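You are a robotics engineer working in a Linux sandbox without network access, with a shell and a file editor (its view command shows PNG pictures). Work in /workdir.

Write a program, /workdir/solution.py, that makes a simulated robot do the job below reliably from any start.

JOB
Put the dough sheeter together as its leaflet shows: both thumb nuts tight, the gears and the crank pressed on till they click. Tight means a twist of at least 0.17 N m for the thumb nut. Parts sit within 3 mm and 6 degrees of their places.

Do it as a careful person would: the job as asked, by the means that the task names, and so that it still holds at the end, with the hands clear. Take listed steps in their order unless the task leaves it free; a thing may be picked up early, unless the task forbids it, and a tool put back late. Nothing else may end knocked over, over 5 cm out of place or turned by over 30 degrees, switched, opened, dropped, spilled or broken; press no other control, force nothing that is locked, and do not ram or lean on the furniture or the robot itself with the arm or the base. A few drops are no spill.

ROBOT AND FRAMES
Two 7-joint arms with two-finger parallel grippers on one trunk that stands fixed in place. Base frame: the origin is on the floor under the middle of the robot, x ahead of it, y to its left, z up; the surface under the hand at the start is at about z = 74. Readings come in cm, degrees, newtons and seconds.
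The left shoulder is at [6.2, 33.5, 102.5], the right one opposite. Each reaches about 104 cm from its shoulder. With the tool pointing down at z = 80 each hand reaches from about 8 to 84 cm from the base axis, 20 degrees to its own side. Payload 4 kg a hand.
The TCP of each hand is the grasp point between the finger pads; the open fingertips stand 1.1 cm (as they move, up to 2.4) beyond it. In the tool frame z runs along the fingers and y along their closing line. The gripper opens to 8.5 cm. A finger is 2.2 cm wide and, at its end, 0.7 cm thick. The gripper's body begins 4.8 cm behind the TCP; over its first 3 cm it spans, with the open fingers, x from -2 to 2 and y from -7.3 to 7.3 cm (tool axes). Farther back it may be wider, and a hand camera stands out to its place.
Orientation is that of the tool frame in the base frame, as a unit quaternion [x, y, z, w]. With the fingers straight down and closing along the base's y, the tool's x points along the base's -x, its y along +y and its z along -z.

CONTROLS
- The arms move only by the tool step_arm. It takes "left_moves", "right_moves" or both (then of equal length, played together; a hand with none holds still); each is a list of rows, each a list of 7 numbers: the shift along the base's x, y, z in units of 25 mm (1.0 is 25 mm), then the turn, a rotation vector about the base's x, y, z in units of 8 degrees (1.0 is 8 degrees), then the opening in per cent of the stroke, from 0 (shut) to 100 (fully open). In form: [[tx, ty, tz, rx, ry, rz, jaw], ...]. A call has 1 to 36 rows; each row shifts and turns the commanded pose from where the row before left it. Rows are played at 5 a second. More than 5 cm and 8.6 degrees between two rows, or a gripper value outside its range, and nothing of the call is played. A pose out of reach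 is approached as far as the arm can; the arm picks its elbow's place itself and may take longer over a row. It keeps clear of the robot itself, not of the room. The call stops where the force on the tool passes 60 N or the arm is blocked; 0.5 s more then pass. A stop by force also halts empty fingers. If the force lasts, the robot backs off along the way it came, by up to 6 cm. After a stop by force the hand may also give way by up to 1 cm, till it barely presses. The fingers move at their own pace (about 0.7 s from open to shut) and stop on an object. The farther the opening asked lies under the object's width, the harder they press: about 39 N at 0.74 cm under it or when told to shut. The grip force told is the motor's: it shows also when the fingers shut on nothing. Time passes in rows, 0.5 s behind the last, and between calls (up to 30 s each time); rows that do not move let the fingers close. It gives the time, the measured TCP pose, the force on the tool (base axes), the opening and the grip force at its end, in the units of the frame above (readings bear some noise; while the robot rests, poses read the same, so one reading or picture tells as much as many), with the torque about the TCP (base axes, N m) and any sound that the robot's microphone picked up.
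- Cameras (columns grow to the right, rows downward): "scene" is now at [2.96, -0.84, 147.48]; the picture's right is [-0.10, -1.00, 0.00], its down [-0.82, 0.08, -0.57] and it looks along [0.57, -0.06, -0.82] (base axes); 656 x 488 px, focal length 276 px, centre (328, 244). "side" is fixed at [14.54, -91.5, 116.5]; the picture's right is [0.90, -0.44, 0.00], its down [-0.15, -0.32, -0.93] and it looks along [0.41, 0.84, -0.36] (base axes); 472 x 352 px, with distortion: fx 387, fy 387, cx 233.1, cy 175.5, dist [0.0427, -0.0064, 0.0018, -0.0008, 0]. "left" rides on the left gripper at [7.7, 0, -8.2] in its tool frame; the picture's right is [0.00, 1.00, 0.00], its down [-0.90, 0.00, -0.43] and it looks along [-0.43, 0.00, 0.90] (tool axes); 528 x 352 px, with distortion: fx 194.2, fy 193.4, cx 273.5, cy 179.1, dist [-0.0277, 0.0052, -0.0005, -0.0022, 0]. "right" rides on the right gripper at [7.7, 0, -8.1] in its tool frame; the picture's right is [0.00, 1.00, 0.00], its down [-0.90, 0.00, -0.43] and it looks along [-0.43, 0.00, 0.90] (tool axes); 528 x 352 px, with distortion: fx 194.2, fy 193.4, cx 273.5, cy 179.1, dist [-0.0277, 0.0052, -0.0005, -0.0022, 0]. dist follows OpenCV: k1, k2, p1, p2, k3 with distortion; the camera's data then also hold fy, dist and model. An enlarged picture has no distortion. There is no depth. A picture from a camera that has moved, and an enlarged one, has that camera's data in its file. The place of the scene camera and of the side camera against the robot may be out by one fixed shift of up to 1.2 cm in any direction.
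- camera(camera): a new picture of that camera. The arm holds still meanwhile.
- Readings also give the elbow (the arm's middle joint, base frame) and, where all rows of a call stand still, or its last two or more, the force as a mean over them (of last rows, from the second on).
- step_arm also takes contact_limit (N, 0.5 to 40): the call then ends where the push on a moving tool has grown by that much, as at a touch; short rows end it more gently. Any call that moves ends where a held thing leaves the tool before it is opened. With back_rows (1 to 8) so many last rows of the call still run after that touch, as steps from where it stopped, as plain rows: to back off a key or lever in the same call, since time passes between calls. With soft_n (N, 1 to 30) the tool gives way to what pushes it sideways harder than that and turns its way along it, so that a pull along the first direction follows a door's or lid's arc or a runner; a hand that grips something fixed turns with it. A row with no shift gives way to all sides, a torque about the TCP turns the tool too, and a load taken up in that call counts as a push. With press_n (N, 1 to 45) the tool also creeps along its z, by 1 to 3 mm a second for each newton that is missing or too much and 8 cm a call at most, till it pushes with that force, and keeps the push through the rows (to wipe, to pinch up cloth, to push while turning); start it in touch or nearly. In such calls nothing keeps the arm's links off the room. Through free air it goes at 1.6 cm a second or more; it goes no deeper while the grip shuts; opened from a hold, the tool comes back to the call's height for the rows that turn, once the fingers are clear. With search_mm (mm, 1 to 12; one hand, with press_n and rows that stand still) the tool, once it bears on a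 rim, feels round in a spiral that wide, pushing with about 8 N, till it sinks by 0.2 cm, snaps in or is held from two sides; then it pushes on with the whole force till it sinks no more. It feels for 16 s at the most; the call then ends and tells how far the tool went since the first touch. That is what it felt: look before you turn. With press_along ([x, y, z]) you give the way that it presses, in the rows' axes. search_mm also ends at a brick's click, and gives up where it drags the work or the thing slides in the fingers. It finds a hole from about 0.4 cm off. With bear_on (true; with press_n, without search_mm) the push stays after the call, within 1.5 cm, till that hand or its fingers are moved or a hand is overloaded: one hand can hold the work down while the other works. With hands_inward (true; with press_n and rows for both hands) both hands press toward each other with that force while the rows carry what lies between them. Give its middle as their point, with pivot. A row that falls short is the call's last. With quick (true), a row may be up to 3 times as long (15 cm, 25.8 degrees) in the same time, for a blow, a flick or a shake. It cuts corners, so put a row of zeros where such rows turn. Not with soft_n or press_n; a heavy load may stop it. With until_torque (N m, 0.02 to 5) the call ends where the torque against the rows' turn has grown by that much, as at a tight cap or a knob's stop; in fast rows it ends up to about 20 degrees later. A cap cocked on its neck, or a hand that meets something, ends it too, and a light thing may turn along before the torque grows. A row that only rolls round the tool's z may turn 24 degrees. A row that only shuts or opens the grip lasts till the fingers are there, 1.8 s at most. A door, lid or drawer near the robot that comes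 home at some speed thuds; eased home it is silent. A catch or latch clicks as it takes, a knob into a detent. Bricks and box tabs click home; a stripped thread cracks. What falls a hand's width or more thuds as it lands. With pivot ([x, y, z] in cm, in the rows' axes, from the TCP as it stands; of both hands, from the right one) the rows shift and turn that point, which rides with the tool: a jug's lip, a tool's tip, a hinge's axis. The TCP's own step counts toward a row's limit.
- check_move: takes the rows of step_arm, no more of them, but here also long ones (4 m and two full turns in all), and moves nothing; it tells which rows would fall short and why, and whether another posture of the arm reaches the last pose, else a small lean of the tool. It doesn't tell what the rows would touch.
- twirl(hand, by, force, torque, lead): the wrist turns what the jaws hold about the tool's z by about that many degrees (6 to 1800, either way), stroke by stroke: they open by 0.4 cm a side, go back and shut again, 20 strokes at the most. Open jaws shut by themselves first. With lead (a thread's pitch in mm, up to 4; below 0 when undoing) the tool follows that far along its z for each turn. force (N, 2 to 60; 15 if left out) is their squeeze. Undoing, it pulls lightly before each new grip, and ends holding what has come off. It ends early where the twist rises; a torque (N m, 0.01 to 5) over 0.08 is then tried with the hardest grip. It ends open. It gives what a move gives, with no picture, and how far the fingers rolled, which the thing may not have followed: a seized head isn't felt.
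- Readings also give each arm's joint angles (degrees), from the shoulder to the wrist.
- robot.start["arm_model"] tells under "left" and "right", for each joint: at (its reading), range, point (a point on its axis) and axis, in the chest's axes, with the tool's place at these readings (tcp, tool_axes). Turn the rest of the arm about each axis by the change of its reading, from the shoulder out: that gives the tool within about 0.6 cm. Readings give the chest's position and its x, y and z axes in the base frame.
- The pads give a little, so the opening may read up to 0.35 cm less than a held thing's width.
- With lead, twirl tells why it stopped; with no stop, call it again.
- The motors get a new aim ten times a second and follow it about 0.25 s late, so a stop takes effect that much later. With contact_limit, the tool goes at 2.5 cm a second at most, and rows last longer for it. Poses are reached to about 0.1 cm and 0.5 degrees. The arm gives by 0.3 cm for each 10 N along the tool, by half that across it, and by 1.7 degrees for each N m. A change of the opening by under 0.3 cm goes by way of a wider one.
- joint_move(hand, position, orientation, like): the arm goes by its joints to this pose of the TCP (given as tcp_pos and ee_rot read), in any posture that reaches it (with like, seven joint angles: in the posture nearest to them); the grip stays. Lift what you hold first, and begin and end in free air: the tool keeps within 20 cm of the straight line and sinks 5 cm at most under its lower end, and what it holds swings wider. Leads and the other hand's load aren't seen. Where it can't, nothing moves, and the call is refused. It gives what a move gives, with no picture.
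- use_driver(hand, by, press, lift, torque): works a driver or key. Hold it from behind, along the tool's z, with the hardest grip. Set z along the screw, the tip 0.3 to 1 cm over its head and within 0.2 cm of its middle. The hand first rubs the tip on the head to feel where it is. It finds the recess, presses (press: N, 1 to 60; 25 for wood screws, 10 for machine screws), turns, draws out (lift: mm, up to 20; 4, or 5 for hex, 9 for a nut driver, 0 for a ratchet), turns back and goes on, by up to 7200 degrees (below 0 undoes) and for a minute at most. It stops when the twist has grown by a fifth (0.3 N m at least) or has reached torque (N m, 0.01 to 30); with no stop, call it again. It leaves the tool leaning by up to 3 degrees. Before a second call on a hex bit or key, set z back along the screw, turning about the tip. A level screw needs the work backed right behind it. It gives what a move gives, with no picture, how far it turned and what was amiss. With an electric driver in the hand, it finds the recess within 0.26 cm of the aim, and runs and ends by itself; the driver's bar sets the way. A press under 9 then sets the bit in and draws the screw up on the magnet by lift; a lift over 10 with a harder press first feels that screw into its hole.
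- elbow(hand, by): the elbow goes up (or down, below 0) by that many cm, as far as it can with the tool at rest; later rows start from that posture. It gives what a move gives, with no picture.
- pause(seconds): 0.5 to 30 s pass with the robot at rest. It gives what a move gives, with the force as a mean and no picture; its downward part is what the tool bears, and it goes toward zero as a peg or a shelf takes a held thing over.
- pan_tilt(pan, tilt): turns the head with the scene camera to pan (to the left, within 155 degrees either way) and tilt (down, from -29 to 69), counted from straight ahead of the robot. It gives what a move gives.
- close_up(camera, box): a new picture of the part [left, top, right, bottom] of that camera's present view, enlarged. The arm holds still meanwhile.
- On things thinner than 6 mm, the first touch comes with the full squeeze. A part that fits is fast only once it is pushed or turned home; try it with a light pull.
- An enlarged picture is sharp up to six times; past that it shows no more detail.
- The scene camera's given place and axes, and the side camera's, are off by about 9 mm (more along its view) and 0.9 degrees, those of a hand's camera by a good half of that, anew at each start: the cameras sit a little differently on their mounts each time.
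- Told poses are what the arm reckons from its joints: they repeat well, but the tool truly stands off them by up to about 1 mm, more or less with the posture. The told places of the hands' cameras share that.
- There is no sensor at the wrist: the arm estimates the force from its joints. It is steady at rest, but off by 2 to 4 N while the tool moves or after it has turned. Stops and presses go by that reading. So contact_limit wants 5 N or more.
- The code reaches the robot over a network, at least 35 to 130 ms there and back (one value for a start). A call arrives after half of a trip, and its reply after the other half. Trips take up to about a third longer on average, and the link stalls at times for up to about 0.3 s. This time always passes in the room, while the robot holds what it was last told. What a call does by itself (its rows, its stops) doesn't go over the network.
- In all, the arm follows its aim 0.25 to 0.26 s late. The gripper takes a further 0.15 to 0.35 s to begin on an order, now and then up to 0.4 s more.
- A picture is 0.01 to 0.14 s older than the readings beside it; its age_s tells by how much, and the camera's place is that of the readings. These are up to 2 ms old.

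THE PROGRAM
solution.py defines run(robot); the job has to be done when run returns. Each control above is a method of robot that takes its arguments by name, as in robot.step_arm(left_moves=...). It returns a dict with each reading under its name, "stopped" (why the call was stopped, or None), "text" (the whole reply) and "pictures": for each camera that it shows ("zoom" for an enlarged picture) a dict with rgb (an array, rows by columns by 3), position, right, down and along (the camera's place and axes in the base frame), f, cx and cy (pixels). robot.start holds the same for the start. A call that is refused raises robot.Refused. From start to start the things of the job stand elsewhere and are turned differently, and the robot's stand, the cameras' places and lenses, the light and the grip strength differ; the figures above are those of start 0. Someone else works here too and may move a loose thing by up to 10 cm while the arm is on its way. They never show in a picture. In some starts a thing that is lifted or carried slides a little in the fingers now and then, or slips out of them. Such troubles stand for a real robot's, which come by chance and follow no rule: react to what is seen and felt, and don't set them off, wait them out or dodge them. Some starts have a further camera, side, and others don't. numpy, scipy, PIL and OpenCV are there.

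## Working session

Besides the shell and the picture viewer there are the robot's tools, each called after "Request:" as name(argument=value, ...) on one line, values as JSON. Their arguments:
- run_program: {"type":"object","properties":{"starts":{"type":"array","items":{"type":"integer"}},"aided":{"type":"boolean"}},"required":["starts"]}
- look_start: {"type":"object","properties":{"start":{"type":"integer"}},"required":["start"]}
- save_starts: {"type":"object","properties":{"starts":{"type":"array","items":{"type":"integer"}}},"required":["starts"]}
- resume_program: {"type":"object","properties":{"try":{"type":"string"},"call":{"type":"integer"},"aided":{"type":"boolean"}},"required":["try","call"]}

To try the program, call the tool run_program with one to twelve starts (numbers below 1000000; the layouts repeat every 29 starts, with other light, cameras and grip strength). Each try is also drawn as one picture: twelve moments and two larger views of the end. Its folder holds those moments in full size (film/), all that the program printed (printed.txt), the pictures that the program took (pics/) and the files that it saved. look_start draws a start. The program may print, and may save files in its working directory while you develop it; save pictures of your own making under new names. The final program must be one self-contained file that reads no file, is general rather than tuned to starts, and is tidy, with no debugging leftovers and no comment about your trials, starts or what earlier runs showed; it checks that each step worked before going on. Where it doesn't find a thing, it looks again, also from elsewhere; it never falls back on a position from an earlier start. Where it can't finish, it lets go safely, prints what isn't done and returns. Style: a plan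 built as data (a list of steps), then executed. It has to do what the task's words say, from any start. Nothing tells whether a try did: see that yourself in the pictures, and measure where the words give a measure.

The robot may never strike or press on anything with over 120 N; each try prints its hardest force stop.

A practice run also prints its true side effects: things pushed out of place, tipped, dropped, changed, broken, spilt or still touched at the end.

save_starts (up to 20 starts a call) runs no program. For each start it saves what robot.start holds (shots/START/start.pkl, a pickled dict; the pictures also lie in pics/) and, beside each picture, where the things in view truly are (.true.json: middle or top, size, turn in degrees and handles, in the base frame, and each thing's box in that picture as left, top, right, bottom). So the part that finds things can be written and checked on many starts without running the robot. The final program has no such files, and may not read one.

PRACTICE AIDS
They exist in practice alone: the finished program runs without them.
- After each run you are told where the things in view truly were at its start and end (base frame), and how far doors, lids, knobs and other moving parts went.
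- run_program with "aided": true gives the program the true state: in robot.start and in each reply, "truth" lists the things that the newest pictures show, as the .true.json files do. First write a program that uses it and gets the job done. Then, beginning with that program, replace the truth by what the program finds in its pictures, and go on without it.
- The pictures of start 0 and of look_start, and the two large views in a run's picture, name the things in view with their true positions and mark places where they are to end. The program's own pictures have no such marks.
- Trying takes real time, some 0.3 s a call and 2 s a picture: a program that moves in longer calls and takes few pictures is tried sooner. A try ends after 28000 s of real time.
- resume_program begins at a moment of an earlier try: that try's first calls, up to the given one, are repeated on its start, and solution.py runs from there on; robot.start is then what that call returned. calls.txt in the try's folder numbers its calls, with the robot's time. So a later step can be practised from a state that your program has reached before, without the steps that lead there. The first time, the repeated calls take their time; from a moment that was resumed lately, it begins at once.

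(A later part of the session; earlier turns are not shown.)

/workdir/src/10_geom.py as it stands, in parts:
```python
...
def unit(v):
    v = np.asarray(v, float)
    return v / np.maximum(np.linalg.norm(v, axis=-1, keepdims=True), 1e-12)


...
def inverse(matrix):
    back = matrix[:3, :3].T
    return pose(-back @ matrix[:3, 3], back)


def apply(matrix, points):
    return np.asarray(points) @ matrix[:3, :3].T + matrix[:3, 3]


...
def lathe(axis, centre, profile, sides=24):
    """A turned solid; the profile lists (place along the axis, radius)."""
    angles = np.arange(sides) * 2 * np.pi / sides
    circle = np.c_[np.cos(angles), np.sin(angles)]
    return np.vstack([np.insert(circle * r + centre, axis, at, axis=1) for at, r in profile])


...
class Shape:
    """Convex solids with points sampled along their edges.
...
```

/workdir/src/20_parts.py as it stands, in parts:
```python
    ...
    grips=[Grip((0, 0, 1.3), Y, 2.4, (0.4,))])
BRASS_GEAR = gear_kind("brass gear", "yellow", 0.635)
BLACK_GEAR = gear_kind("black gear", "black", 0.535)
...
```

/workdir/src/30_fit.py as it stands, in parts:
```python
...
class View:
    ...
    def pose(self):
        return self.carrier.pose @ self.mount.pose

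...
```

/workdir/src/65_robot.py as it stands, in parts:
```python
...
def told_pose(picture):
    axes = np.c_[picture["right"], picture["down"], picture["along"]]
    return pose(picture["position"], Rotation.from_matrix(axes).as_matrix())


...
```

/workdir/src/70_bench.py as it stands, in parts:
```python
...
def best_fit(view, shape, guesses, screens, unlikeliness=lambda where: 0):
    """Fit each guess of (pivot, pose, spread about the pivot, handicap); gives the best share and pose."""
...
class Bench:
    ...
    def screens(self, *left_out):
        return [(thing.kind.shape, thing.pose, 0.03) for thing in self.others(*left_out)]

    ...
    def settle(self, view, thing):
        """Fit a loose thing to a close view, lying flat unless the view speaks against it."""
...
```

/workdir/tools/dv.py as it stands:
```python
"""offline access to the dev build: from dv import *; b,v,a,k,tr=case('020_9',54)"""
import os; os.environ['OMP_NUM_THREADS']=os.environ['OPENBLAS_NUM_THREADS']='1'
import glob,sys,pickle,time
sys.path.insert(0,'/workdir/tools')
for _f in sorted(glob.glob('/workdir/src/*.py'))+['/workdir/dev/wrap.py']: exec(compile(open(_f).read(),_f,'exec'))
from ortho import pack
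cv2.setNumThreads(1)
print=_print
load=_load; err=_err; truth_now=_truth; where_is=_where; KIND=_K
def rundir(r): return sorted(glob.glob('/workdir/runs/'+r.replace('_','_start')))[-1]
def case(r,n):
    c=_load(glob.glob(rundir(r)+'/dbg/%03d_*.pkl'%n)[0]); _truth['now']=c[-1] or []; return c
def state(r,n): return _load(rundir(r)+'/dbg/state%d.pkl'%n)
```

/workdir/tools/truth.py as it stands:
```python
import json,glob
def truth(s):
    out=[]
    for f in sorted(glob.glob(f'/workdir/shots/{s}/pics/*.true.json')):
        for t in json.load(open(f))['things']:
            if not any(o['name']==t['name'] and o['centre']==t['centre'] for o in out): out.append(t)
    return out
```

View /workdir/view/a.png

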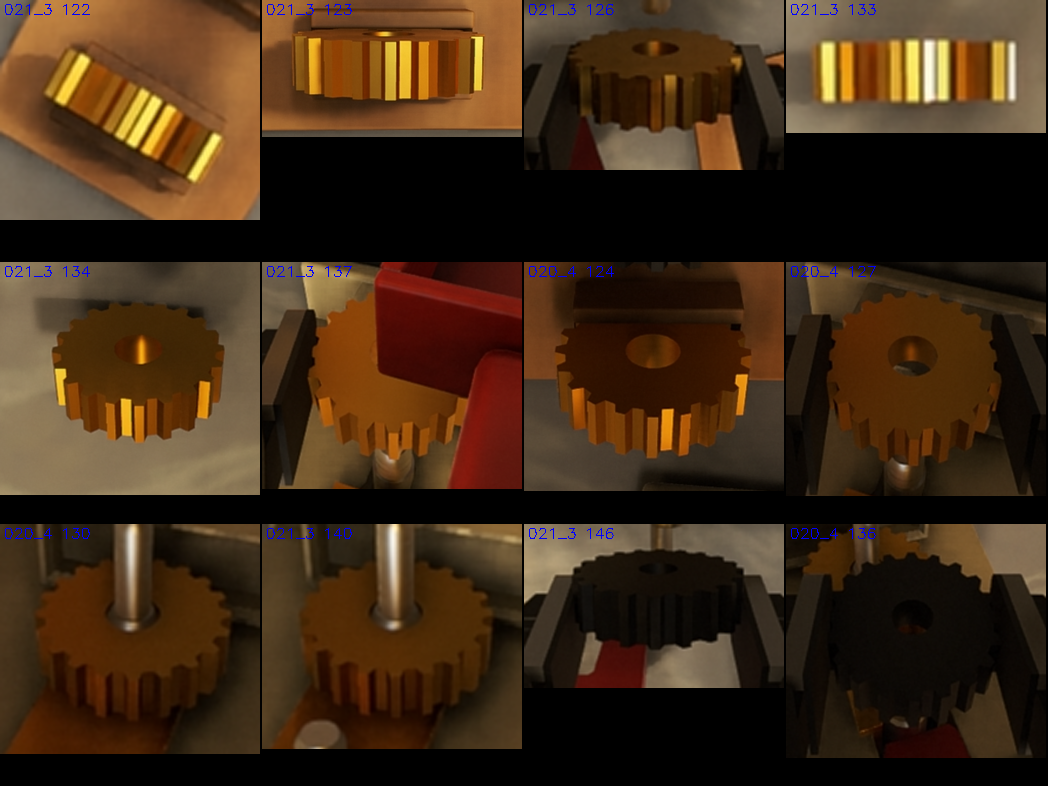

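```bash
cd /workdir && ls runs | tr '\n' ' ' | cut -c1-1500; ls runs/001_start0/pics 2>/dev/null | head -20; cat > /tmp/g5.py <<'E'
import sys; sys.path.insert(0,'tools')
from dv import *
import json
# all pictures in runs that see the +y face of the racked gears from close by
G={}
for s in range(29):
    for f in glob.glob('shots/%d/**/*.true.json'%s,recursive=True):
        j=json.load(open(f))
        for t in (j if isinstance(j,list) else j.get('things',[])):
            if t['name']=='brass gear': G[s]=np.array(t['centre'])
out=[]
for f in glob.glob('runs/*/pics/*.json'):
    if 'true' in f: continue
    j=json.load(open(f)); s=int(f.split('start')[1].split('/')[0])%29
    if 'position' not in j: continue
    d=G[s]-j['position']; R=np.c_[j['right'],j['down'],j['along']]; c=d@R
    if c[2]<1: continue
    px=c[:2]/c[2]*j['f']+[j['cx'],j['cy']]; r=2.5*j['f']/c[2]
    if px[0]<r or px[1]<r or px[0]>528-r or px[1]>352-r: continue
    out.append((-unit(d)[1]*j['f']/c[2],f,px,r))
out.sort(key=lambda o:-o[0]); ims=[]
for q,f,px,r in out[:12]:
    print(round(q,1),f); im=cv2.imread(f.replace('.json','.png')); im=im[int(px[1]-r):int(px[1]+r),int(px[0]-r):int(px[0]+r)]; ims.append(cv2.resize(im,(240,240),interpolation=cv2.INTER_CUBIC))
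cv2.imwrite('view/a.png',np.vstack([np.hstack(ims[i:i+4]) for i in (0,4,8)]))
E
python3 /tmp/g5.py
```

```text
003_start0 004_start9 005_start9 006_start9 007_start9 008_start9 009_start9 010_start9 011_start9 012_start9 013_start9 014_start9 015_start0 015_start1 015_start10 015_start11 015_start2 015_start3 015_start4 015_start5 015_start6 015_start7 015_start8 015_start9 016_start12 016_start13 016_start14 016_start15 016_start16 016_start17 016_start18 016_start19 016_start20 016_start21 016_start22 016_start23 017_start24 017_start25 017_start26 017_start27 017_start28 018_start9 019_start9 020_start3 020_start4 020_start7 020_start9 021_start0 021_start17 021_start3 021_start9 022_start3 
26.4 runs/020_start9/pics/462_zoom.json
12.3 runs/005_start9/pics/064_zoom.json
11.3 runs/020_start4/pics/041_zoom.json
10.6 runs/020_start3/pics/081_zoom.json
10.5 runs/005_start9/pics/059_zoom.json
10.4 runs/021_start9/pics/422_zoom.json
10.4 runs/021_start9/pics/322_zoom.json
10.4 runs/021_start9/pics/522_zoom.json
10.1 runs/021_start0/pics/028_zoom.json
9.8 runs/020_start7/pics/032_zoom.json
9.6 runs/005_start9/pics/070_zoom.json
9.4 runs/021_start9/pics/025_zoom.json
```

View /workdir/view/a.png

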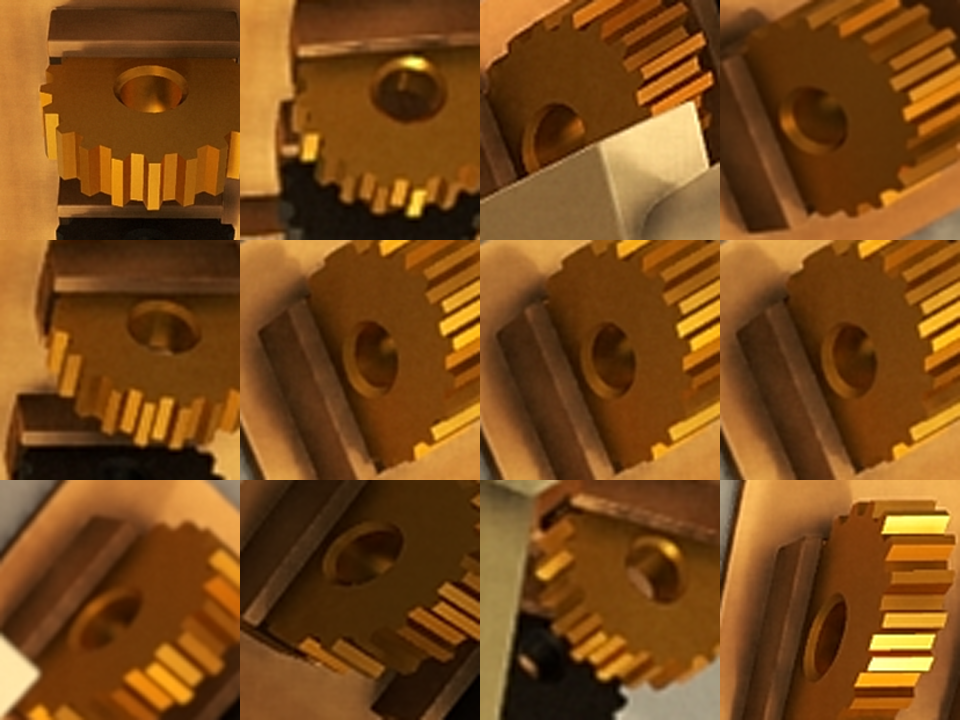

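```bash
cd /workdir && tools/l 021_17 1 1 'found ' | cut -c1-200; tools/l 021_0 1 1 'found ' | cut -c1-200
```

```text
 73.4 STEP 1 call 37 real 138 cpu 42: have the frame within reach
 73.4 needed_slide [-10. . .]
 73.4 route bearing block left cost .8 w 2.0 tilts [0, 0] open [3.5, 3.5] 
 105.5 #10 settle bearing block .56/37 d[-.02 -.03 .05 -.38 .07 -.11] [42.72 -4.81 75.83] yaw 171.4 low -.01 ERR [.02 -.01 .03]
 105.5 #9 study bearing block .56/37 d[.02 .04 -. .12 .12 -.06] [42.72 -4.81 75.83] yaw 171.4 low -.01 ERR [.02 -.01 .03]
 105.5 route bearing block left cost .8 w 2.0 tilts [0, 0] open [3.5, 3.5] 
 118.5 #11 settle bearing block .71/33 d[.01 -.08 -. -.22 .01 -.03] [42.72 -4.74 75.83] yaw 171.4 low -.01 ERR [.02 .06 .03]
 128.0 pick bearing block True w 1.99
 137.0 c49 left {'contact_limit': 7} [55.98, 18.03, 77.78] F [2.2, 3.0, -.5] T [-.44, .49, .04] w 1.99 16: TOUCH 
 140.1 set_down [56. 18.03 85.79]
 140.1 route thumb nut left cost .7 w 2.4 tilts [0, 0] open [3.9, 3.9] 
 146.1 #13 settle thumb nut .82/10 d[. -. -.12 -. -. -. ] [47.84 -.63 74.97] yaw 172.5 low .00 ERR [.04 .07 .07]
 146.1 #12 study thumb nut .82/10 d[.01 -.09 .04 -.15 .12 1.07] [47.84 -.63 74.97] yaw 172.5 low .00 ERR [.04 .07 .07]
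 146.1 route thumb nut left cost .7 w 2.4 tilts [0, 0] open [3.9, 3.9] 
 154.7 #14 settle thumb nut .83/11 d[.01 .05 -.01 -. .01 -.08] [47.83 -.68 74.96] yaw 172.4 low -.00 ERR [.03 .02 .06]
 164.1 pick thumb nut True w 2.33
 177.0 c65 left {'contact_limit': 7} [47.97, 30.03, 77.32] F [-1.6, .9, 1.3] T [-.1, -.25, .06] w 2.33 15: TOUCH 
 180.2 set_down [47.98 29.99 85.34]
 200.1 c72 left {} [61.3, 4.1, 78.53] F [1.5, -1.5, 1.1] T [.19, .11, -.03] w .0 13: the held thing left the tool 
 209.7 #15 find_frame True .62/404 ERR [.02 .11 -. ]
 209.7 Setback (have the frame within reach): the frame did not follow the hand
 209.7 needed_slide [-8. -4. .]
 249.3 c84 left {} [56.51, .27, 78.56] F [-1.1, -.6, -1.1] T [.22, -.14, .0] w .0 32: the held thing left the tool 
 257.9 #16 find_frame True .59/444 ERR [.07 .04 .06]
 257.9 Setback (have the frame within reach): the frame did not follow the hand
 257.9 needed_slide [-4. . .]
 292.8 c96 left {} [56.1, 1.98, 78.55] F [-.8, -1.1, -1.3] T [.12, -.04, -.06] w .0 13: the held thing left the tool 
 301.4 #17 find_frame True .60/414 ERR [.04 .08 .05]
 301.4 Setback (have the frame within reach): the frame did not follow the hand
 301.4 needed_slide [-4. . .]
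 342.9 c108 left {} [55.56, 2.33, 78.53] F [-.4, -3.6, .5] T [.38, -.2, .0] w .0 14: the held thing left the tool 
 351.4 #18 find_frame True .61/425 ERR [.01 .03 .05]
 351.4 Setback (have the frame within reach): the frame did not follow the hand
 351.4 END call 116
 358.4 FAILED step 1 sim 358 real 519 cpu 131
 61.5 STEP 1 call 43 real 122 cpu 40: have the frame within reach
 61.5 needed_slide [-6. . .]
 61.5 route bearing cap NONE
 61.5 route bearing cap left cost 7.0 w 2.0 tilts [30, 30] open [3.5, 2.7] 
 93.4 #10 settle bearing cap .66/44 d[.1 .46 .41 9.75 -2.01 -.24] [33.69 .11 76.47] yaw 10.6 up [.02 .18 .98] low .09 ERR [-.01 .11 .07]
 93.4 #9 study bearing cap .66/44 d[.54 .64 3.96 -6.48 -179.05 16.86] [33.69 .11 76.47] yaw 10.6 up [.02 .18 .98] low .09 ERR [-.01 .11 .07]
 93.4 route bearing cap left cost 1.6 w 2.0 tilts [15, 5] open [3.5, 2.7] 
 103.7 #11 settle bearing cap .63/41 d[-.17 .02 -.11 2.57 3.63 -.26] [33.67 .06 76.35] yaw 11.0 up [-.04 .23 .97] low -.07 ERR [-.03 .06 -.05]
 112.9 pick bearing cap True w 2.00
 122.7 c55 left {'contact_limit': 7} [51.66, -21.79, 78.78] F [1.2, -.6, 3.2] T [.18, .48, .03] w 2.0 16: TOUCH 
 125.9 set_down [49.8 -20.78 86.49]
 163.4 #12 find_frame True .54/429 ERR [.03 .02 .05]
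 163.4 Setback (have the frame within reach): the frame did not follow the hand
 163.4 needed_slide [-2. . .]
 204.2 #13 find_frame True .54/427 ERR [.05 -.01 .07]
 204.2 Setback (have the frame within reach): the frame did not follow the hand
 204.2 needed_slide [-2. . .]
 243.6 #14 find_frame True .53/427 ERR [.07 -.08 .06]
 243.6 Setback (have the frame within reach): the frame did not follow the hand
 243.6 needed_slide [-2. . .]
 284.9 #15 find_frame True .54/428 ERR [-.03 .01 .05]
 284.9 Setback (have the frame within reach): the frame did not follow the hand
 284.9 END call 107
 291.4 FAILED step 1 sim 291 real 450 cpu 126
```

View /workdir/runs/021_start17/film.png

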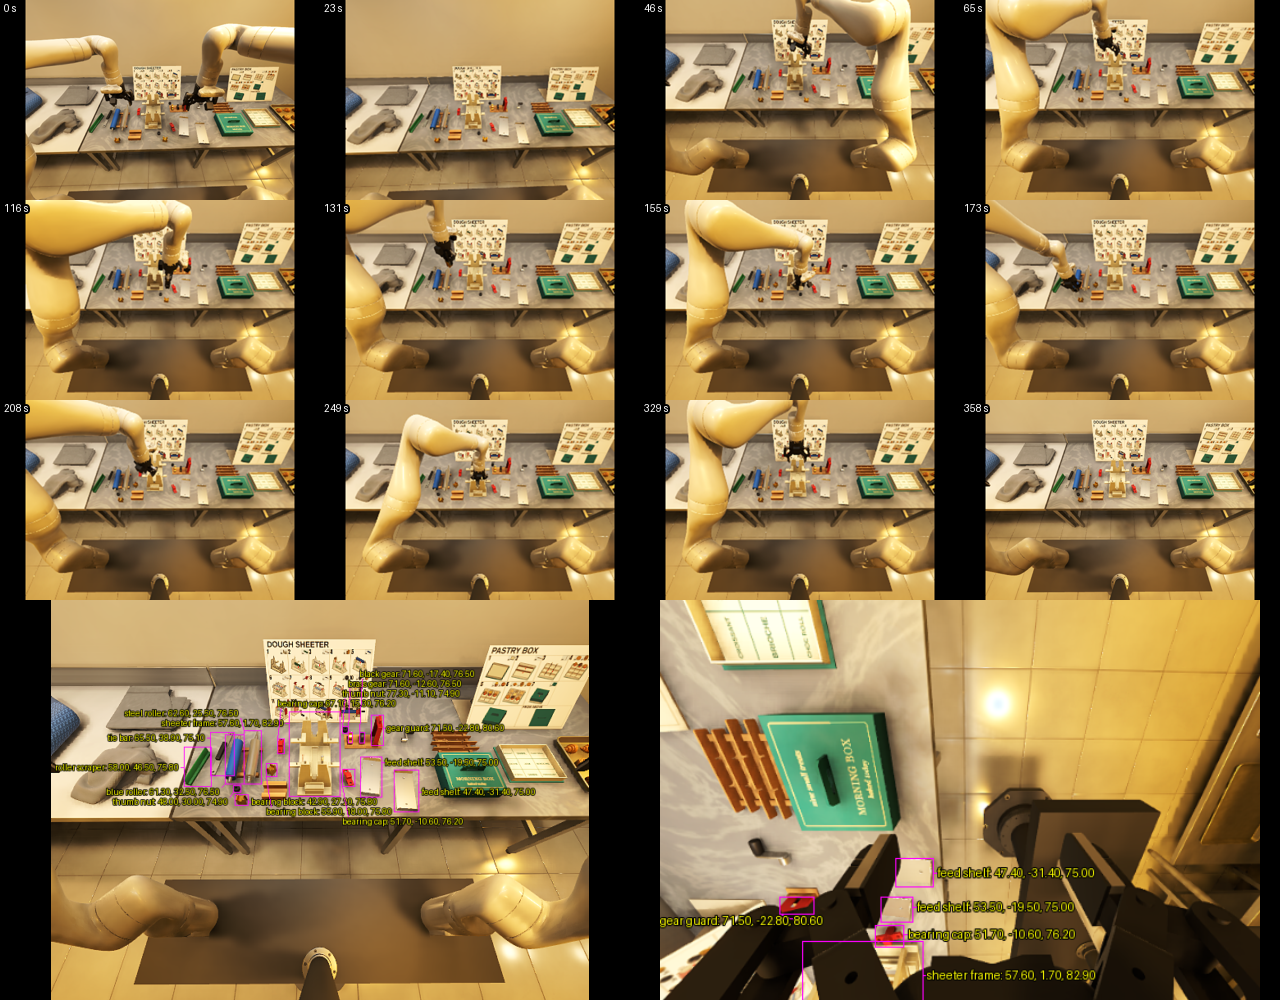

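```bash
cd /workdir && cat tools/tplan.py src/50_arm.py; python3 - <<'E'
import cv2,numpy as np
ims=[cv2.imread('view/found%d.png'%s) for s in (10,0,1,17)]
print([i.shape for i in ims])
ims=[cv2.resize(i,(900,int(900*i.shape[0]/i.shape[1])),interpolation=cv2.INTER_AREA) for i in ims]
h=max(i.shape[0] for i in ims); ims=[np.pad(i,((0,h-i.shape[0]),(0,0),(0,0))) for i in ims]
cv2.imwrite('view/a.png',np.vstack([np.hstack(ims[:2]),np.hstack(ims[2:])]))
E
```

```text
import sys; sys.path.insert(0,'/workdir/tools')
import dv
from dv import *
from truth import truth
TN=dv._TN
def world(s):
    T=truth(s); W=[Thing(KIND[n],w) for n,w in pickle.load(open('/workdir/data/found%d.pkl'%s,'rb'))]
    for k in KINDS:
        tt=[t for t in T if t['name']==TN.get(k.name,k.name) and k is not CRANK]
        for t in tt:
            c=[w for w in W if w.kind is k and np.linalg.norm(w.middle-t['centre'])<4]
            if c: c[0].pose=pose(t['centre']-c[0].middle)@c[0].pose; c[0].ok=1
            else: w=Thing(k,pose(t['centre'])@turn(Z*t['yaw'])@pose(-k.shape.middle)); w.ok=1; W.append(w); c=[w]
            if t['tilt']==0 and k not in(BLACK_GEAR,BRASS_GEAR): c[0].pose=pose(t['centre'])@turn(Z*heading(c[0].pose[:,0]))@pose(-k.shape.middle)
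        if len(tt)==k.count: W=[w for w in W if w.kind is not k or hasattr(w,'ok')]
    for w in W:
        if not hasattr(w,'ok') and w.kind is not FRAME:
            f=flattened(w.kind,w.pose)[0]; ray=np.array([3,0,147])-w.middle; w.pose=pose(ray/ray[2]*(TABLE-lowest(w.kind.shape,f)))@f
    B=Bench(); B.place_frame(W[0].pose); B.things+=W[1:]; B.ground=[w.middle[:2] for w in W]
    return B
class Dry(Fitter):
    """the fitter with the robot left out"""
    def __init__(s,B): s.bench=B; s.hand=type('H',(),dict(name='left',held=None))(); s.out=[]
    def inspect(s,t,name=None): t.studied=True
    def pick(s,t,r):
        h=s.hand; h.name,h.held,h.grasp,h.hold=r.hand,t,r.grasp,inverse(r.grasp.pose); s.last=r; return True
    def set_down(s,spots=()):
        t=s.hand.held; t.pose=spots[0]; s.hand.held=None; s.out.append('[%s %s%.0f>%.0f,%.0f%s]'%(t.kind.name.split()[-1],s.last.hand[0],s.last.cost,*t.middle[:2],'' if flattened(t.kind,t.pose)[1] else ' TIPPED'))
    def bring_home(s,step):
        t=s.hand.held; t.seat=inverse(s.bench.frame.pose)@s.last.visits[0].pose; s.bench.place_frame(s.bench.frame.pose); s.hand.held=None; s.out.append('%s%.0f'%(s.last.hand[0],s.last.cost))
def one(s):
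    F=Dry(world(s)); t0=time.time(); B=F.bench
    try:
        B.slide=m=F.needed_slide(); F.out.append('%s %.0fs'%(m[:2].astype(int),time.time()-t0))
        if m.any():
            for t in F.in_the_way(m): F.move_aside(t)
            r=best_route(CHANNEL,[Berth([B.frame.pose@w for w in CHANNEL.symmetries],seated=True)],B.things,dict.fromkeys(HANDS,0)); F.out.append('drag:%s'%(r and round(r.cost)))
            B.place_frame(pose(m)@B.frame.pose); B.slide=0*X
        for st in PLAN[2:]:
            if st.action is Fitter.screw: F.out.append('.' if F.reaches(st) else '!TURN')
            elif st.action in (Fitter.fit,Fitter.make_room): st.action(F,st)
    except Setback as e: F.out.append('!! %s'%e)
    print('%2d'%s,' '.join(F.out),'%.0fs'%(time.time()-t0),flush=True)
if __name__=='__main__':
    import multiprocessing as mp
    with mp.Pool(2) as p: p.map(one,[int(a) for a in sys.argv[1:]] or range(29),1)


# ---------------------------------------------------------------------------
# The robot's build
# ---------------------------------------------------------------------------

HANDS = ("left", "right")
STROKE = 8.5
DOWN = turn(180 * Y)
CAMERA_MOUNT = shift(7.7, 0, -8.1) @ turn(-25.5 * Y) @ turn(90 * Z)

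# The left arm; the right one is its mirror image.
SHOULDER = np.array([6.0, 33.0, 102.5])
UPPER_ARM, FOREARM, WRIST = 42.08, 31.45, 30.95
JOINT_RANGE = np.array([(-150, 150), (-60, 110), (-90, 90), (14, 142), (-160, 160), (-113, 113), (-168, 168)])
MIRROR = {"left": np.eye(4), "right": np.diag([1.0, -1, 1, 1])}


def fingertip(opening):
    """How far the fingertips stand beyond the TCP."""
    return math.sqrt(5.75 ** 2 - (opening / 2 - 0.57) ** 2) - 3.3


def finger_solids(opening):
    y, z = opening / 2, fingertip(opening)
    knee, high = 6.4 + 0.14 * opening, -5.9 + 0.27 * opening
    return mirrored(1, [
        box(1.1, (y, y + 0.7), (z - 3.75, z)),
        box(0.7, (y + 0.7, y + 1.3), (z - 3.75, z - 0.6)),
        prism(0, 1.5, [(y + 0.7, z - 3), (y + 1.5, z - 3), (y + 3.2, z - 4.3), (y + 3.2, z - 5.6), (y, z - 5.6)]),
        prism(0, 1.6, [(y + 1, z - 5.6), (y + 3.1, z - 5.2), (knee, high), (knee - 0.4, -9.5), (3, -10)]),
        prism(0, 2.05, [(y + 0.2, z - 3.8), (y + 1.5, z - 3.8), (2.4, -8), (0.6, -8)])])


@functools.cache
def fingers_shape(opening):
    return Shape([], bulk=finger_solids(opening))


@functools.cache
def hand_shape(opening):
    """The gripper with its camera and the wrist, in the tool's frame."""
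    return Shape(finger_solids(opening) + [
        box(2, 3.9, (-8, -4.8)), lathe(2, (0, 0), [(-7.6, 3.4), (-9.5, 4.1), (-15, 4.1)], 12),
        box((-5.8, -3), 2.2, (-12.3, -8)), box((3, 10.2), 1.7, (-12, -7.7)), box((0, 8.3), 5.2, (-17.5, -13.7)),
        lathe(2, (0, 0), [(-15, 4.9), (-36, 4.9)], 12)], spacing=0.4)


def joints_for(hand, tools):
    """Joint angles, with the elbow up, for an array of tool poses."""
    tools = MIRROR[hand] @ np.asarray(tools) @ MIRROR[hand]
    x, y, z = np.moveaxis(tools[..., :3, 3] - WRIST * tools[..., :3, 2] - SHOULDER, -1, 0)
    out, swing = np.hypot(x, y), np.arctan2(y, x)
    bend = np.arccos(np.clip((out ** 2 + z ** 2 - UPPER_ARM ** 2 - FOREARM ** 2)
                             / (2 * UPPER_ARM * FOREARM), -1, 1))
    lean = np.arctan2(out, z) - np.arctan2(FOREARM * np.sin(bend), UPPER_ARM + FOREARM * np.cos(bend))
    forearm = Rotation.from_euler("ZY", np.c_[swing.ravel(), (lean + bend).ravel()]).inv()
    rest = forearm.as_matrix().reshape(*x.shape, 3, 3) @ tools[..., :3, :3]
    way = np.where(rest[..., 0, 2] < -0.5 * abs(rest[..., 1, 2]), -1, 1)
    return np.degrees(np.stack([
        -swing, lean, 0 * x, bend, np.arctan2(way * rest[..., 1, 2], way * rest[..., 0, 2]),
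        way * np.arccos(np.clip(rest[..., 2, 2], -1, 1)),
        np.arctan2(-way * rest[..., 2, 1], way * rest[..., 2, 0])], axis=-1))


def arm_at(hand, joints):
    """The elbow's place and the tool's pose at these joint angles."""
    a, b, c, d, e, f, g = joints
    elbow = pose(SHOULDER) @ turn(-a * Z) @ turn(b * Y) @ shift(z=UPPER_ARM) @ turn(c * Z)
    tool = (elbow @ turn(d * Y) @ shift(z=FOREARM) @ turn(e * Z) @ turn(f * Y)
            @ shift(z=WRIST) @ turn((g + 180) * Z))
    return (MIRROR[hand] @ elbow)[:3, 3], MIRROR[hand] @ tool @ MIRROR[hand]


def leeway(hand, tools):
    """How many degrees the tightest joint has left; below zero the pose is out of reach."""
    joints = joints_for(hand, tools)
    return np.minimum(joints - JOINT_RANGE[:, 0], JOINT_RANGE[:, 1] - joints).min(-1)


def followable(hand, path):
    """Whether the arm can go along these poses without taking another posture."""
    jumps = abs(np.diff(joints_for(hand, path), axis=0))
    return leeway(hand, path).min() > 0 and jumps.max(initial=0) < 40
[(1322, 2624, 3), (1092, 2624, 3), (1036, 2624, 3), (1138, 2624, 3)]
```

View /workdir/view/a.png

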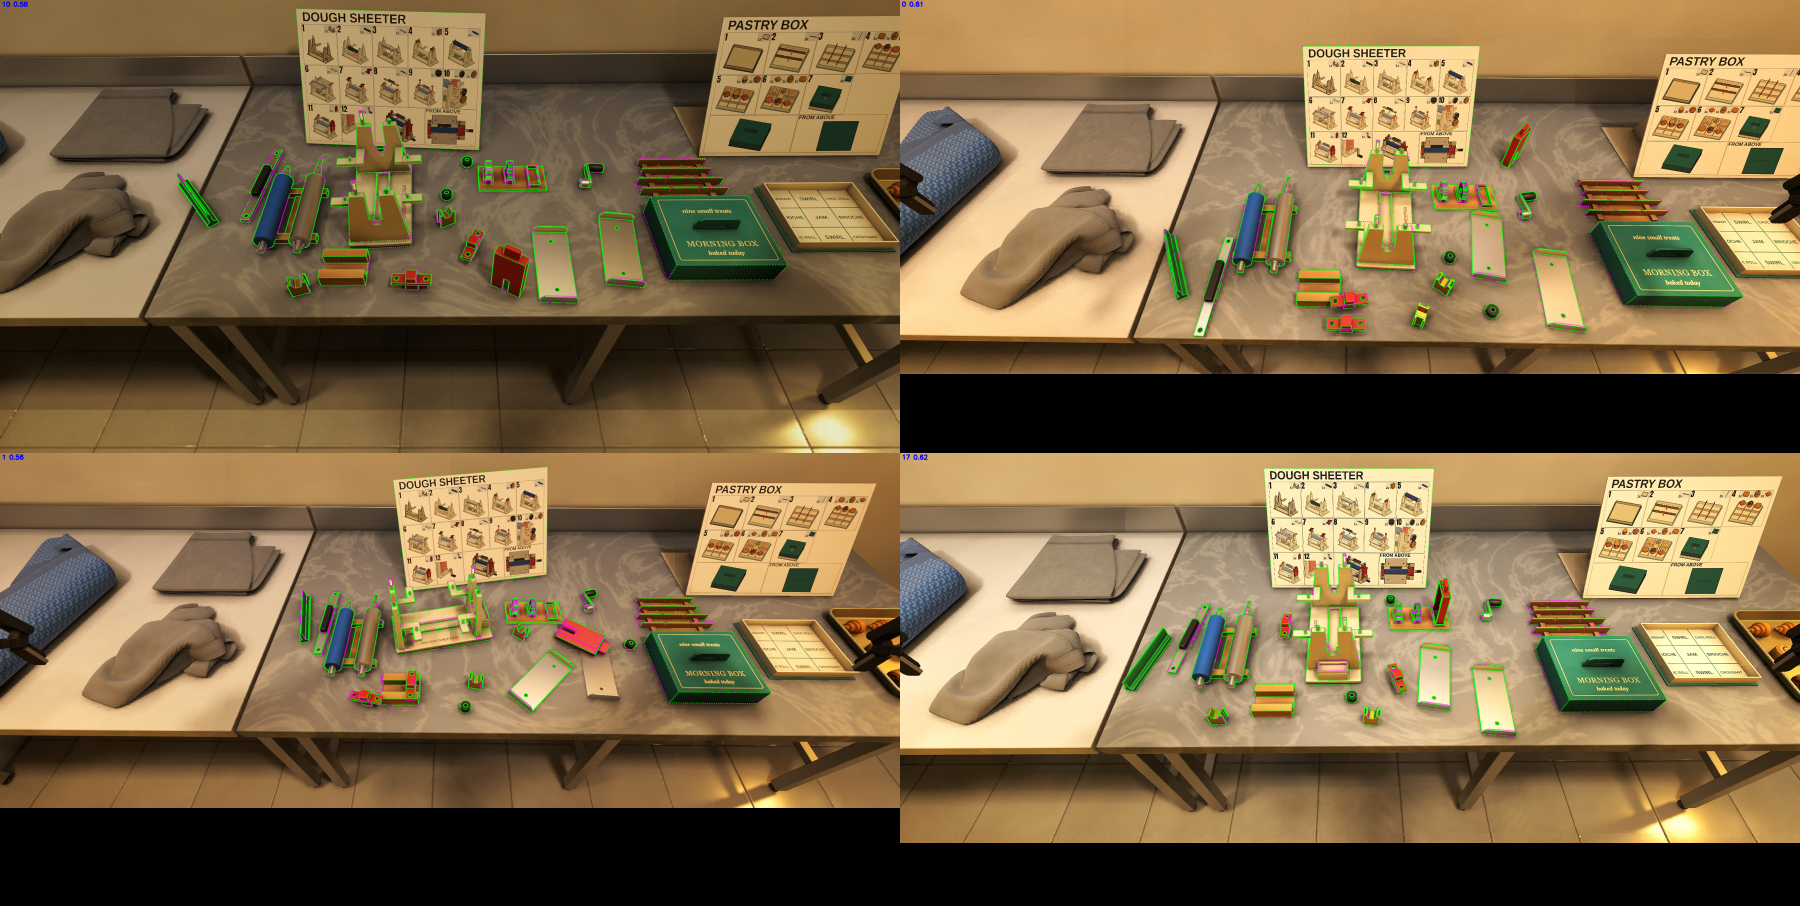

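```bash
cd /workdir && for f in runs/01[89]*/log.txt runs/02[01]*/log.txt; do echo $f picks $(grep -c "pick .* True" $f); grep -E "slipped|not where it seemed|thud" $f | cut -c1-170; done; cat src/30_fit.py; cat tools/sub.py
```

```text
runs/019_start9/log.txt picks 1
runs/020_start3/log.txt picks 1
 141.5 Setback (make room round the frame): the thumb nut is not where it seemed to be
 161.9 Setback (make room round the frame): the bearing block is not where it seemed to be
 234.6 Setback (lay the steel roller in the lower slots): the steel roller is not where it seemed to be
 239.4 Setback (lay the steel roller in the lower slots): the steel roller is not where it seemed to be
 243.9 Setback (lay the steel roller in the lower slots): the steel roller is not where it seemed to be
 248.6 Setback (lay the steel roller in the lower slots): the steel roller is not where it seemed to be
 253.2 Setback (lay the steel roller in the lower slots): the steel roller is not where it seemed to be
 257.6 Setback (lay the steel roller in the lower slots): the steel roller is not where it seemed to be
 262.4 Setback (lay the steel roller in the lower slots): the steel roller is not where it seemed to be
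runs/020_start4/log.txt picks 14
runs/020_start7/log.txt picks 7
runs/020_start9/log.txt picks 14
 256.6     c109 joint_move left {} [41.46, -5.82, 99.71] F [2.4, 2.7, -1.0] T [-0.42, 0.18, 0.03] w 0.0 stopped (left hand): the held thing left the tool thud, thud 
 256.6 Setback (slide a bearing block in at the plain end): the bearing block slipped out of the fingers
 277.1 Setback (slide a bearing block in at the plain end): the bearing block slipped out of the fingers
 446.0 Setback (set a feed shelf on the pins of the other side): the feed shelf slipped out of the fingers
 547.4 Setback (set a bearing cap on the plain end): the bearing cap slipped out of the fingers
runs/021_start0/log.txt picks 1
runs/021_start17/log.txt picks 2
runs/021_start3/log.txt picks 18
runs/021_start9/log.txt picks 9
 217.2 Setback (slide a bearing block in at the gear end): the bearing block is not where it seemed to be
 425.9 Setback (set a feed shelf on the pins of the other side): the feed shelf slipped out of the fingers
 532.2     c261 joint_move left {} [35.06, 0.83, 99.13] F [0.7, 0.1, -0.5] T [0.06, 0.08, -0.2] w 3.49 stopped (left hand): the held thing left the tool thud 
 532.2 Setback (set a bearing cap on the plain end): the bearing cap slipped out of the fingers

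# ---------------------------------------------------------------------------
# Fitting shapes to pictures
# ---------------------------------------------------------------------------

LEAST_MERIT = 0.3


class Belief:
    """A pose, and how far it may be off (three shifts and three turns, own axes)."""

    def __init__(self, matrix, spread=(0,) * 6):
        self.pose = self.prior = matrix
        self.spread = np.array(spread, float)


class View:
    """A picture without distortion, taken by a camera that sits at mount on a carrier."""

    def __init__(self, picture, carrier, mount):
        self.rgb = picture["rgb"]
        self.smooth = cv2.GaussianBlur(np.sqrt(self.rgb.astype(np.float32) + 8) * 24, (0, 0), 0.8)
        self.focal = picture["f"]
        self.centre = np.array([picture["cx"], picture["cy"]]) - 0.5
        self.size = np.array(self.rgb.shape[1::-1])
        self.carrier, self.mount = carrier, mount
        self.screens = []

    @property
    def pose(self):
        return self.carrier.pose @ self.mount.pose

    @property
    def projection(self):
        lens = np.diag([self.focal, self.focal, 1.0])
        lens[:2, 2] = self.centre
        return lens @ inverse(self.pose)[:3]

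    def edge_pixels(self):
        slopes = (cv2.Sobel(self.smooth, -1, *way).astype(np.int16) for way in ((1, 0), (0, 1)))
        return np.argwhere(cv2.Canny(*slopes, 40, 70, L2gradient=True))[:, ::-1]

    def rays(self, pixels):
        return np.insert((pixels - self.centre) / self.focal, 2, 1, axis=-1) @ self.pose[:3, :3].T

    def project(self, local):
        return local[..., :2] / np.maximum(local[..., 2:], 0.5) * self.focal + self.centre

    def pixels(self, points):
        return self.project(apply(inverse(self.pose), points))

    def contains(self, pixels, border=3):
        return ((pixels > border) & (pixels < self.size - 1 - border)).all(-1)


def sample(image, pixels):
    """The image's values at an array of pixel places."""
    grid = pixels.reshape(len(pixels), -1, 2).astype(np.float32)
    values = cv2.remap(image, grid, None, cv2.INTER_LINEAR, borderMode=cv2.BORDER_REPLICATE)
    return values.reshape(*pixels.shape[:-1], -1)


def screened(eye, points, screens):
    """Which points are hidden from the eye by any of the (shape, pose, margin) screens."""
    hidden = np.zeros(len(points), bool)
    for shape, where, margin in screens:
        back = inverse(where)
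        hidden |= shape.hides(apply(back, eye), apply(back, points), margin)
    return hidden


class Sighting:
    """One shape in one view. Its pose is the product of the beliefs in chain."""

    def __init__(self, view, shape, chain, screens=()):
        self.view, self.shape, self.chain = view, shape, chain
        self.screens = list(screens) + view.screens

    def placed(self):
        matrix = np.eye(4)
        for belief in self.chain:
            matrix = matrix @ belief.pose
        return matrix

    def to_camera(self):
        return inverse(self.view.pose) @ self.placed()

    def outline(self):
        """Choose the edge points that show, and find their pixels and directions."""
        view, matrix = self.view, self.to_camera()
        which = self.shape.edges_seen(inverse(matrix)[:3, 3])
        which = which[view.contains(view.project(apply(matrix, self.shape.points[which])))]
        world = apply(self.placed(), self.shape.points[which])
        which = which[~screened(view.pose[:3, 3], world, self.screens)]
        self.which, self.points = which, self.shape.points[which]
        local = apply(matrix, self.points)
        self.pixels = view.project(local)
        along = view.project(apply(matrix, self.points + self.shape.pieces[which])) - self.pixels
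        self.scale = view.focal / np.maximum(local[:, 2], 0.5)
        self.lengths = np.linalg.norm(along, axis=1) / self.scale
        self.normals = unit(along)[:, ::-1] * [1, -1]

    def search(self, reach):
        """Collect the picture's edges within reach (cm) across each edge point."""
        self.outline()
        if not len(self.points):
            self.offsets = self.strengths = np.zeros((0, 1))
            return
        half = int(np.clip(reach * np.median(self.scale), 2, 60)) + 3
        steps = np.arange(-half, half + 1)
        line = self.pixels[:, None] + steps[:, None] * self.normals[:, None]
        aside = (self.normals[:, ::-1] * [1.5, -1.5])[:, None]
        strips = [sample(self.view.smooth, line + k * aside) for k in (-1, 0, 1)]
        mean = sum(strips) / 3
        across = np.linalg.norm(mean[:, 2:] - mean[:, :-2], axis=2) / 2
        along = np.linalg.norm(strips[2] - strips[0], axis=2)[:, 2:-2] / 3
        before, here, after = across[:, :-2], across[:, 1:-1], across[:, 2:]
        nearby = cv2.dilate(here, np.ones((1, 9), np.uint8))
        peak = (here > before) & (here >= after) & (here > 1.6 * along) & (here > 0.4 * nearby)
        peak &= self.view.contains(line[:, 2:-2])
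        strengths = peak * here ** 2 / (here ** 2 + 6.0 ** 2) * (0.6 + 0.4 * here / (here + 25))
        offsets = steps[2:-2] + peak * (after - before) / np.maximum(4 * here - 2 * (before + after), 1e-6)
        best = np.argsort(-strengths, axis=1)[:, :4]
        self.strengths = np.take_along_axis(strengths, best, 1)
        self.offsets = np.take_along_axis(offsets, best, 1)

    def moved(self):
        """How far each edge point has moved across its edge since the search, in pixels."""
        pixels = self.view.project(apply(self.to_camera(), self.points))
        return ((pixels - self.pixels) * self.normals).sum(1)

    def matches(self, blur):
        """Each point's miss (pixels) and how well it is matched, for a tolerance of blur (cm)."""
        misses = self.offsets - self.moved()[:, None]
        width = np.maximum(blur * self.scale, 0.9)[:, None]
        merit = self.strengths / (1 + (misses / width) ** 2 / 2) ** 2
        best = merit.argmax(1)[:, None]
        return np.take_along_axis(misses, best, 1)[:, 0], merit.max(1)

    def share(self):
        """How well the edges are matched; those that run alike count less, lest they outvote the rest."""
        bins = np.round(heading(self.normals.T) / 15).astype(int) % 12
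        sums = np.bincount(bins, self.lengths, 12)
        weights = self.lengths / (1 + sums + 0.6 * (np.roll(sums, 1) + np.roll(sums, -1)))[bins] ** 0.75
        return self.matches(0.05)[1] @ weights / max(weights.sum(), 2)

    def unexplained(self):
        """The length of the picture's edges that run over the shape where it has none."""
        if not len(self.points):
            return 0
        view, eye, pixels = self.view, self.view.pose[:3, 3], self.view.edge_pixels
        corners = view.pixels(apply(self.placed(), self.shape.corners))
        pixels = pixels[((pixels > corners.min(0)) & (pixels < corners.max(0))).all(1)]
        pixels = pixels[screened(eye, eye + 200 * view.rays(pixels), [(self.shape, self.placed(), -0.05)])]
        apart, neighbour = KDTree(self.pixels).query(pixels)
        scale = self.scale[neighbour]
        hidden = screened(eye, eye + view.rays(pixels) * view.focal / scale[:, None],
                          [(shape, where, 0.15) for shape, where, _ in self.screens])
        return (1 / scale)[(apart > 2 + 0.16 * scale) & ~hidden].sum()


def fit(sightings, beliefs, reaches=(0.6, 0.25, 0.12)):
    """Move the beliefs till the shapes' edges lie on the pictures' edges; gives how well they do."""
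    freedoms = [(b, k) for b in beliefs for k in np.flatnonzero(b.spread)]
    spreads = np.array([b.spread[k] for b, k in freedoms])
    for reach in reaches:
        for sighting in sightings:
            sighting.search(reach)
        slopes = [np.zeros((len(s.points), len(freedoms))) for s in sightings]
        for column, (belief, k) in enumerate(freedoms):
            kept, belief.pose = belief.pose, belief.pose @ nudge(np.eye(6)[k] * 0.01)
            for s, slope in zip(sightings, slopes):
                if belief in (s.view.carrier, s.view.mount, *s.chain):
                    slope[:, column] = s.moved() / 0.01
            belief.pose = kept
        for blur in np.geomspace(0.7, 0.25, 5 if freedoms else 0) * reach:
            strayed = np.concatenate([difference(b.prior, b.pose)[b.spread > 0] for b in beliefs])
            matrix, pull = np.diag(spreads ** -2), -strayed / spreads ** 2
            for s, slope in zip(sightings, slopes):
                misses, merit = s.matches(blur)
                weights = merit * s.lengths / (0.5 ** 2 + ((0.02 + 0.3 * blur) * s.scale) ** 2)
                matrix += slope.T @ (slope * weights[:, None])
                pull += slope.T @ (weights * misses)
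            steps = iter(np.linalg.solve(matrix, pull))
            for belief in beliefs:
                belief.pose = belief.pose @ nudge([next(steps) if s else 0 for s in belief.spread])
    lengths = np.array([s.lengths.sum() for s in sightings])
    return lengths @ [s.share() for s in sightings] / max(lengths.sum(), 1)
import glob
def sub(f,a,b,n=1):
    f=glob.glob('/workdir/src/%s*'%f)[0] if f[0].isdigit() else '/workdir/'+f
    s=open(f).read(); assert a in s,(f,a); assert n!=1 or s.count(a)==1,('many',f,a); open(f,'w').write(s.replace(a,b))
def cut(f,a,z,b):
    """replace from a up to (not including) z"""
    f=glob.glob('/workdir/src/%s*'%f)[0] if f[0].isdigit() else '/workdir/'+f
    s=open(f).read(); assert s.count(a)==1,(f,a,s.count(a)); i=s.index(a); j=s.index(z,i+len(a)) if z else len(s); open(f,'w').write(s[:i]+b+s[j:])
```

```bash
cd /workdir && cat > /tmp/g6.py <<'E'
import sys; sys.path.insert(0,'tools')
from dv import *
rs=np.arange(.5,.86,.025)
print(' '*22,rs)
for r,n in [('020_9',139),('020_9',140),('020_4',123),('020_4',124),('020_4',132),('020_4',133),('021_3',122),('021_3',134),('021_3',142),('021_3',154)]:
    B,v,aa,_,_=case(r,n); t=aa[0]; B.settle(v,t)
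    e=unit(apply(inverse(t.pose),v.pose[:3,3]))[0]; w=np.sign(e); out=[]
    for q in rs:
        sh=Shape([], [(lathe(0,(0,0),[(0.6*w,q)],32),X*w)],bulk=t.kind.shape.solids[:1])
        out.append(best_fit(v,sh,[(t.pose,t.pose,(0.05,0.05,0.05,0,0,0),0)],B.screens(t))[0])
    print(r,n,t.kind.name[:5],'%.2f'%(e*t.pose[1,0]),np.array(out))
E
python3 /tmp/g6.py
```

```text
                       [0.5  0.53 0.55 0.58 0.6  0.63 0.65 0.68 0.7  0.73 0.75 0.78 0.8  0.83 0.85]
020_9 139 brass 0.02 [0.32 0.32 0.32 0.35 0.35 0.37 0.36 0.34 0.36 0.36 0.37 0.42 0.41 0.44 0.43]
020_9 140 brass 0.64 [0.29 0.29 0.29 0.26 0.27 0.19 0.25 0.32 0.37 0.46 0.55 0.63 0.5  0.38 0.28]
020_4 123 brass 0.02 [0. 0. 0. 0. 0. 0. 0. 0. 0. 0. 0. 0. 0. 0. 0.]
020_4 124 brass -0.64 [0.12 0.18 0.29 0.42 0.6  0.73 0.66 0.49 0.32 0.2  0.12 0.07 0.04 0.03 0.02]
020_4 132 black 0.02 [0. 0. 0. 0. 0. 0. 0. 0. 0. 0. 0. 0. 0. 0. 0.]
020_4 133 black -0.64 [0.17 0.2  0.16 0.11 0.08 0.05 0.04 0.03 0.03 0.03 0.03 0.02 0.03 0.03 0.03]
021_3 122 brass 0.01 [0. 0. 0. 0. 0. 0. 0. 0. 0. 0. 0. 0. 0. 0. 0.]
021_3 134 brass -0.54 [0.07 0.12 0.2  0.28 0.4  0.44 0.34 0.25 0.14 0.1  0.06 0.03 0.02 0.01 0.01]
021_3 142 black 0.01 [0. 0. 0. 0. 0. 0. 0. 0. 0. 0. 0. 0. 0. 0. 0.]
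021_3 154 black -0.54 [0.49 0.55 0.46 0.33 0.21 0.12 0.07 0.04 0.03 0.02 0.01 0.01 0.01 0.01 0.01]
```

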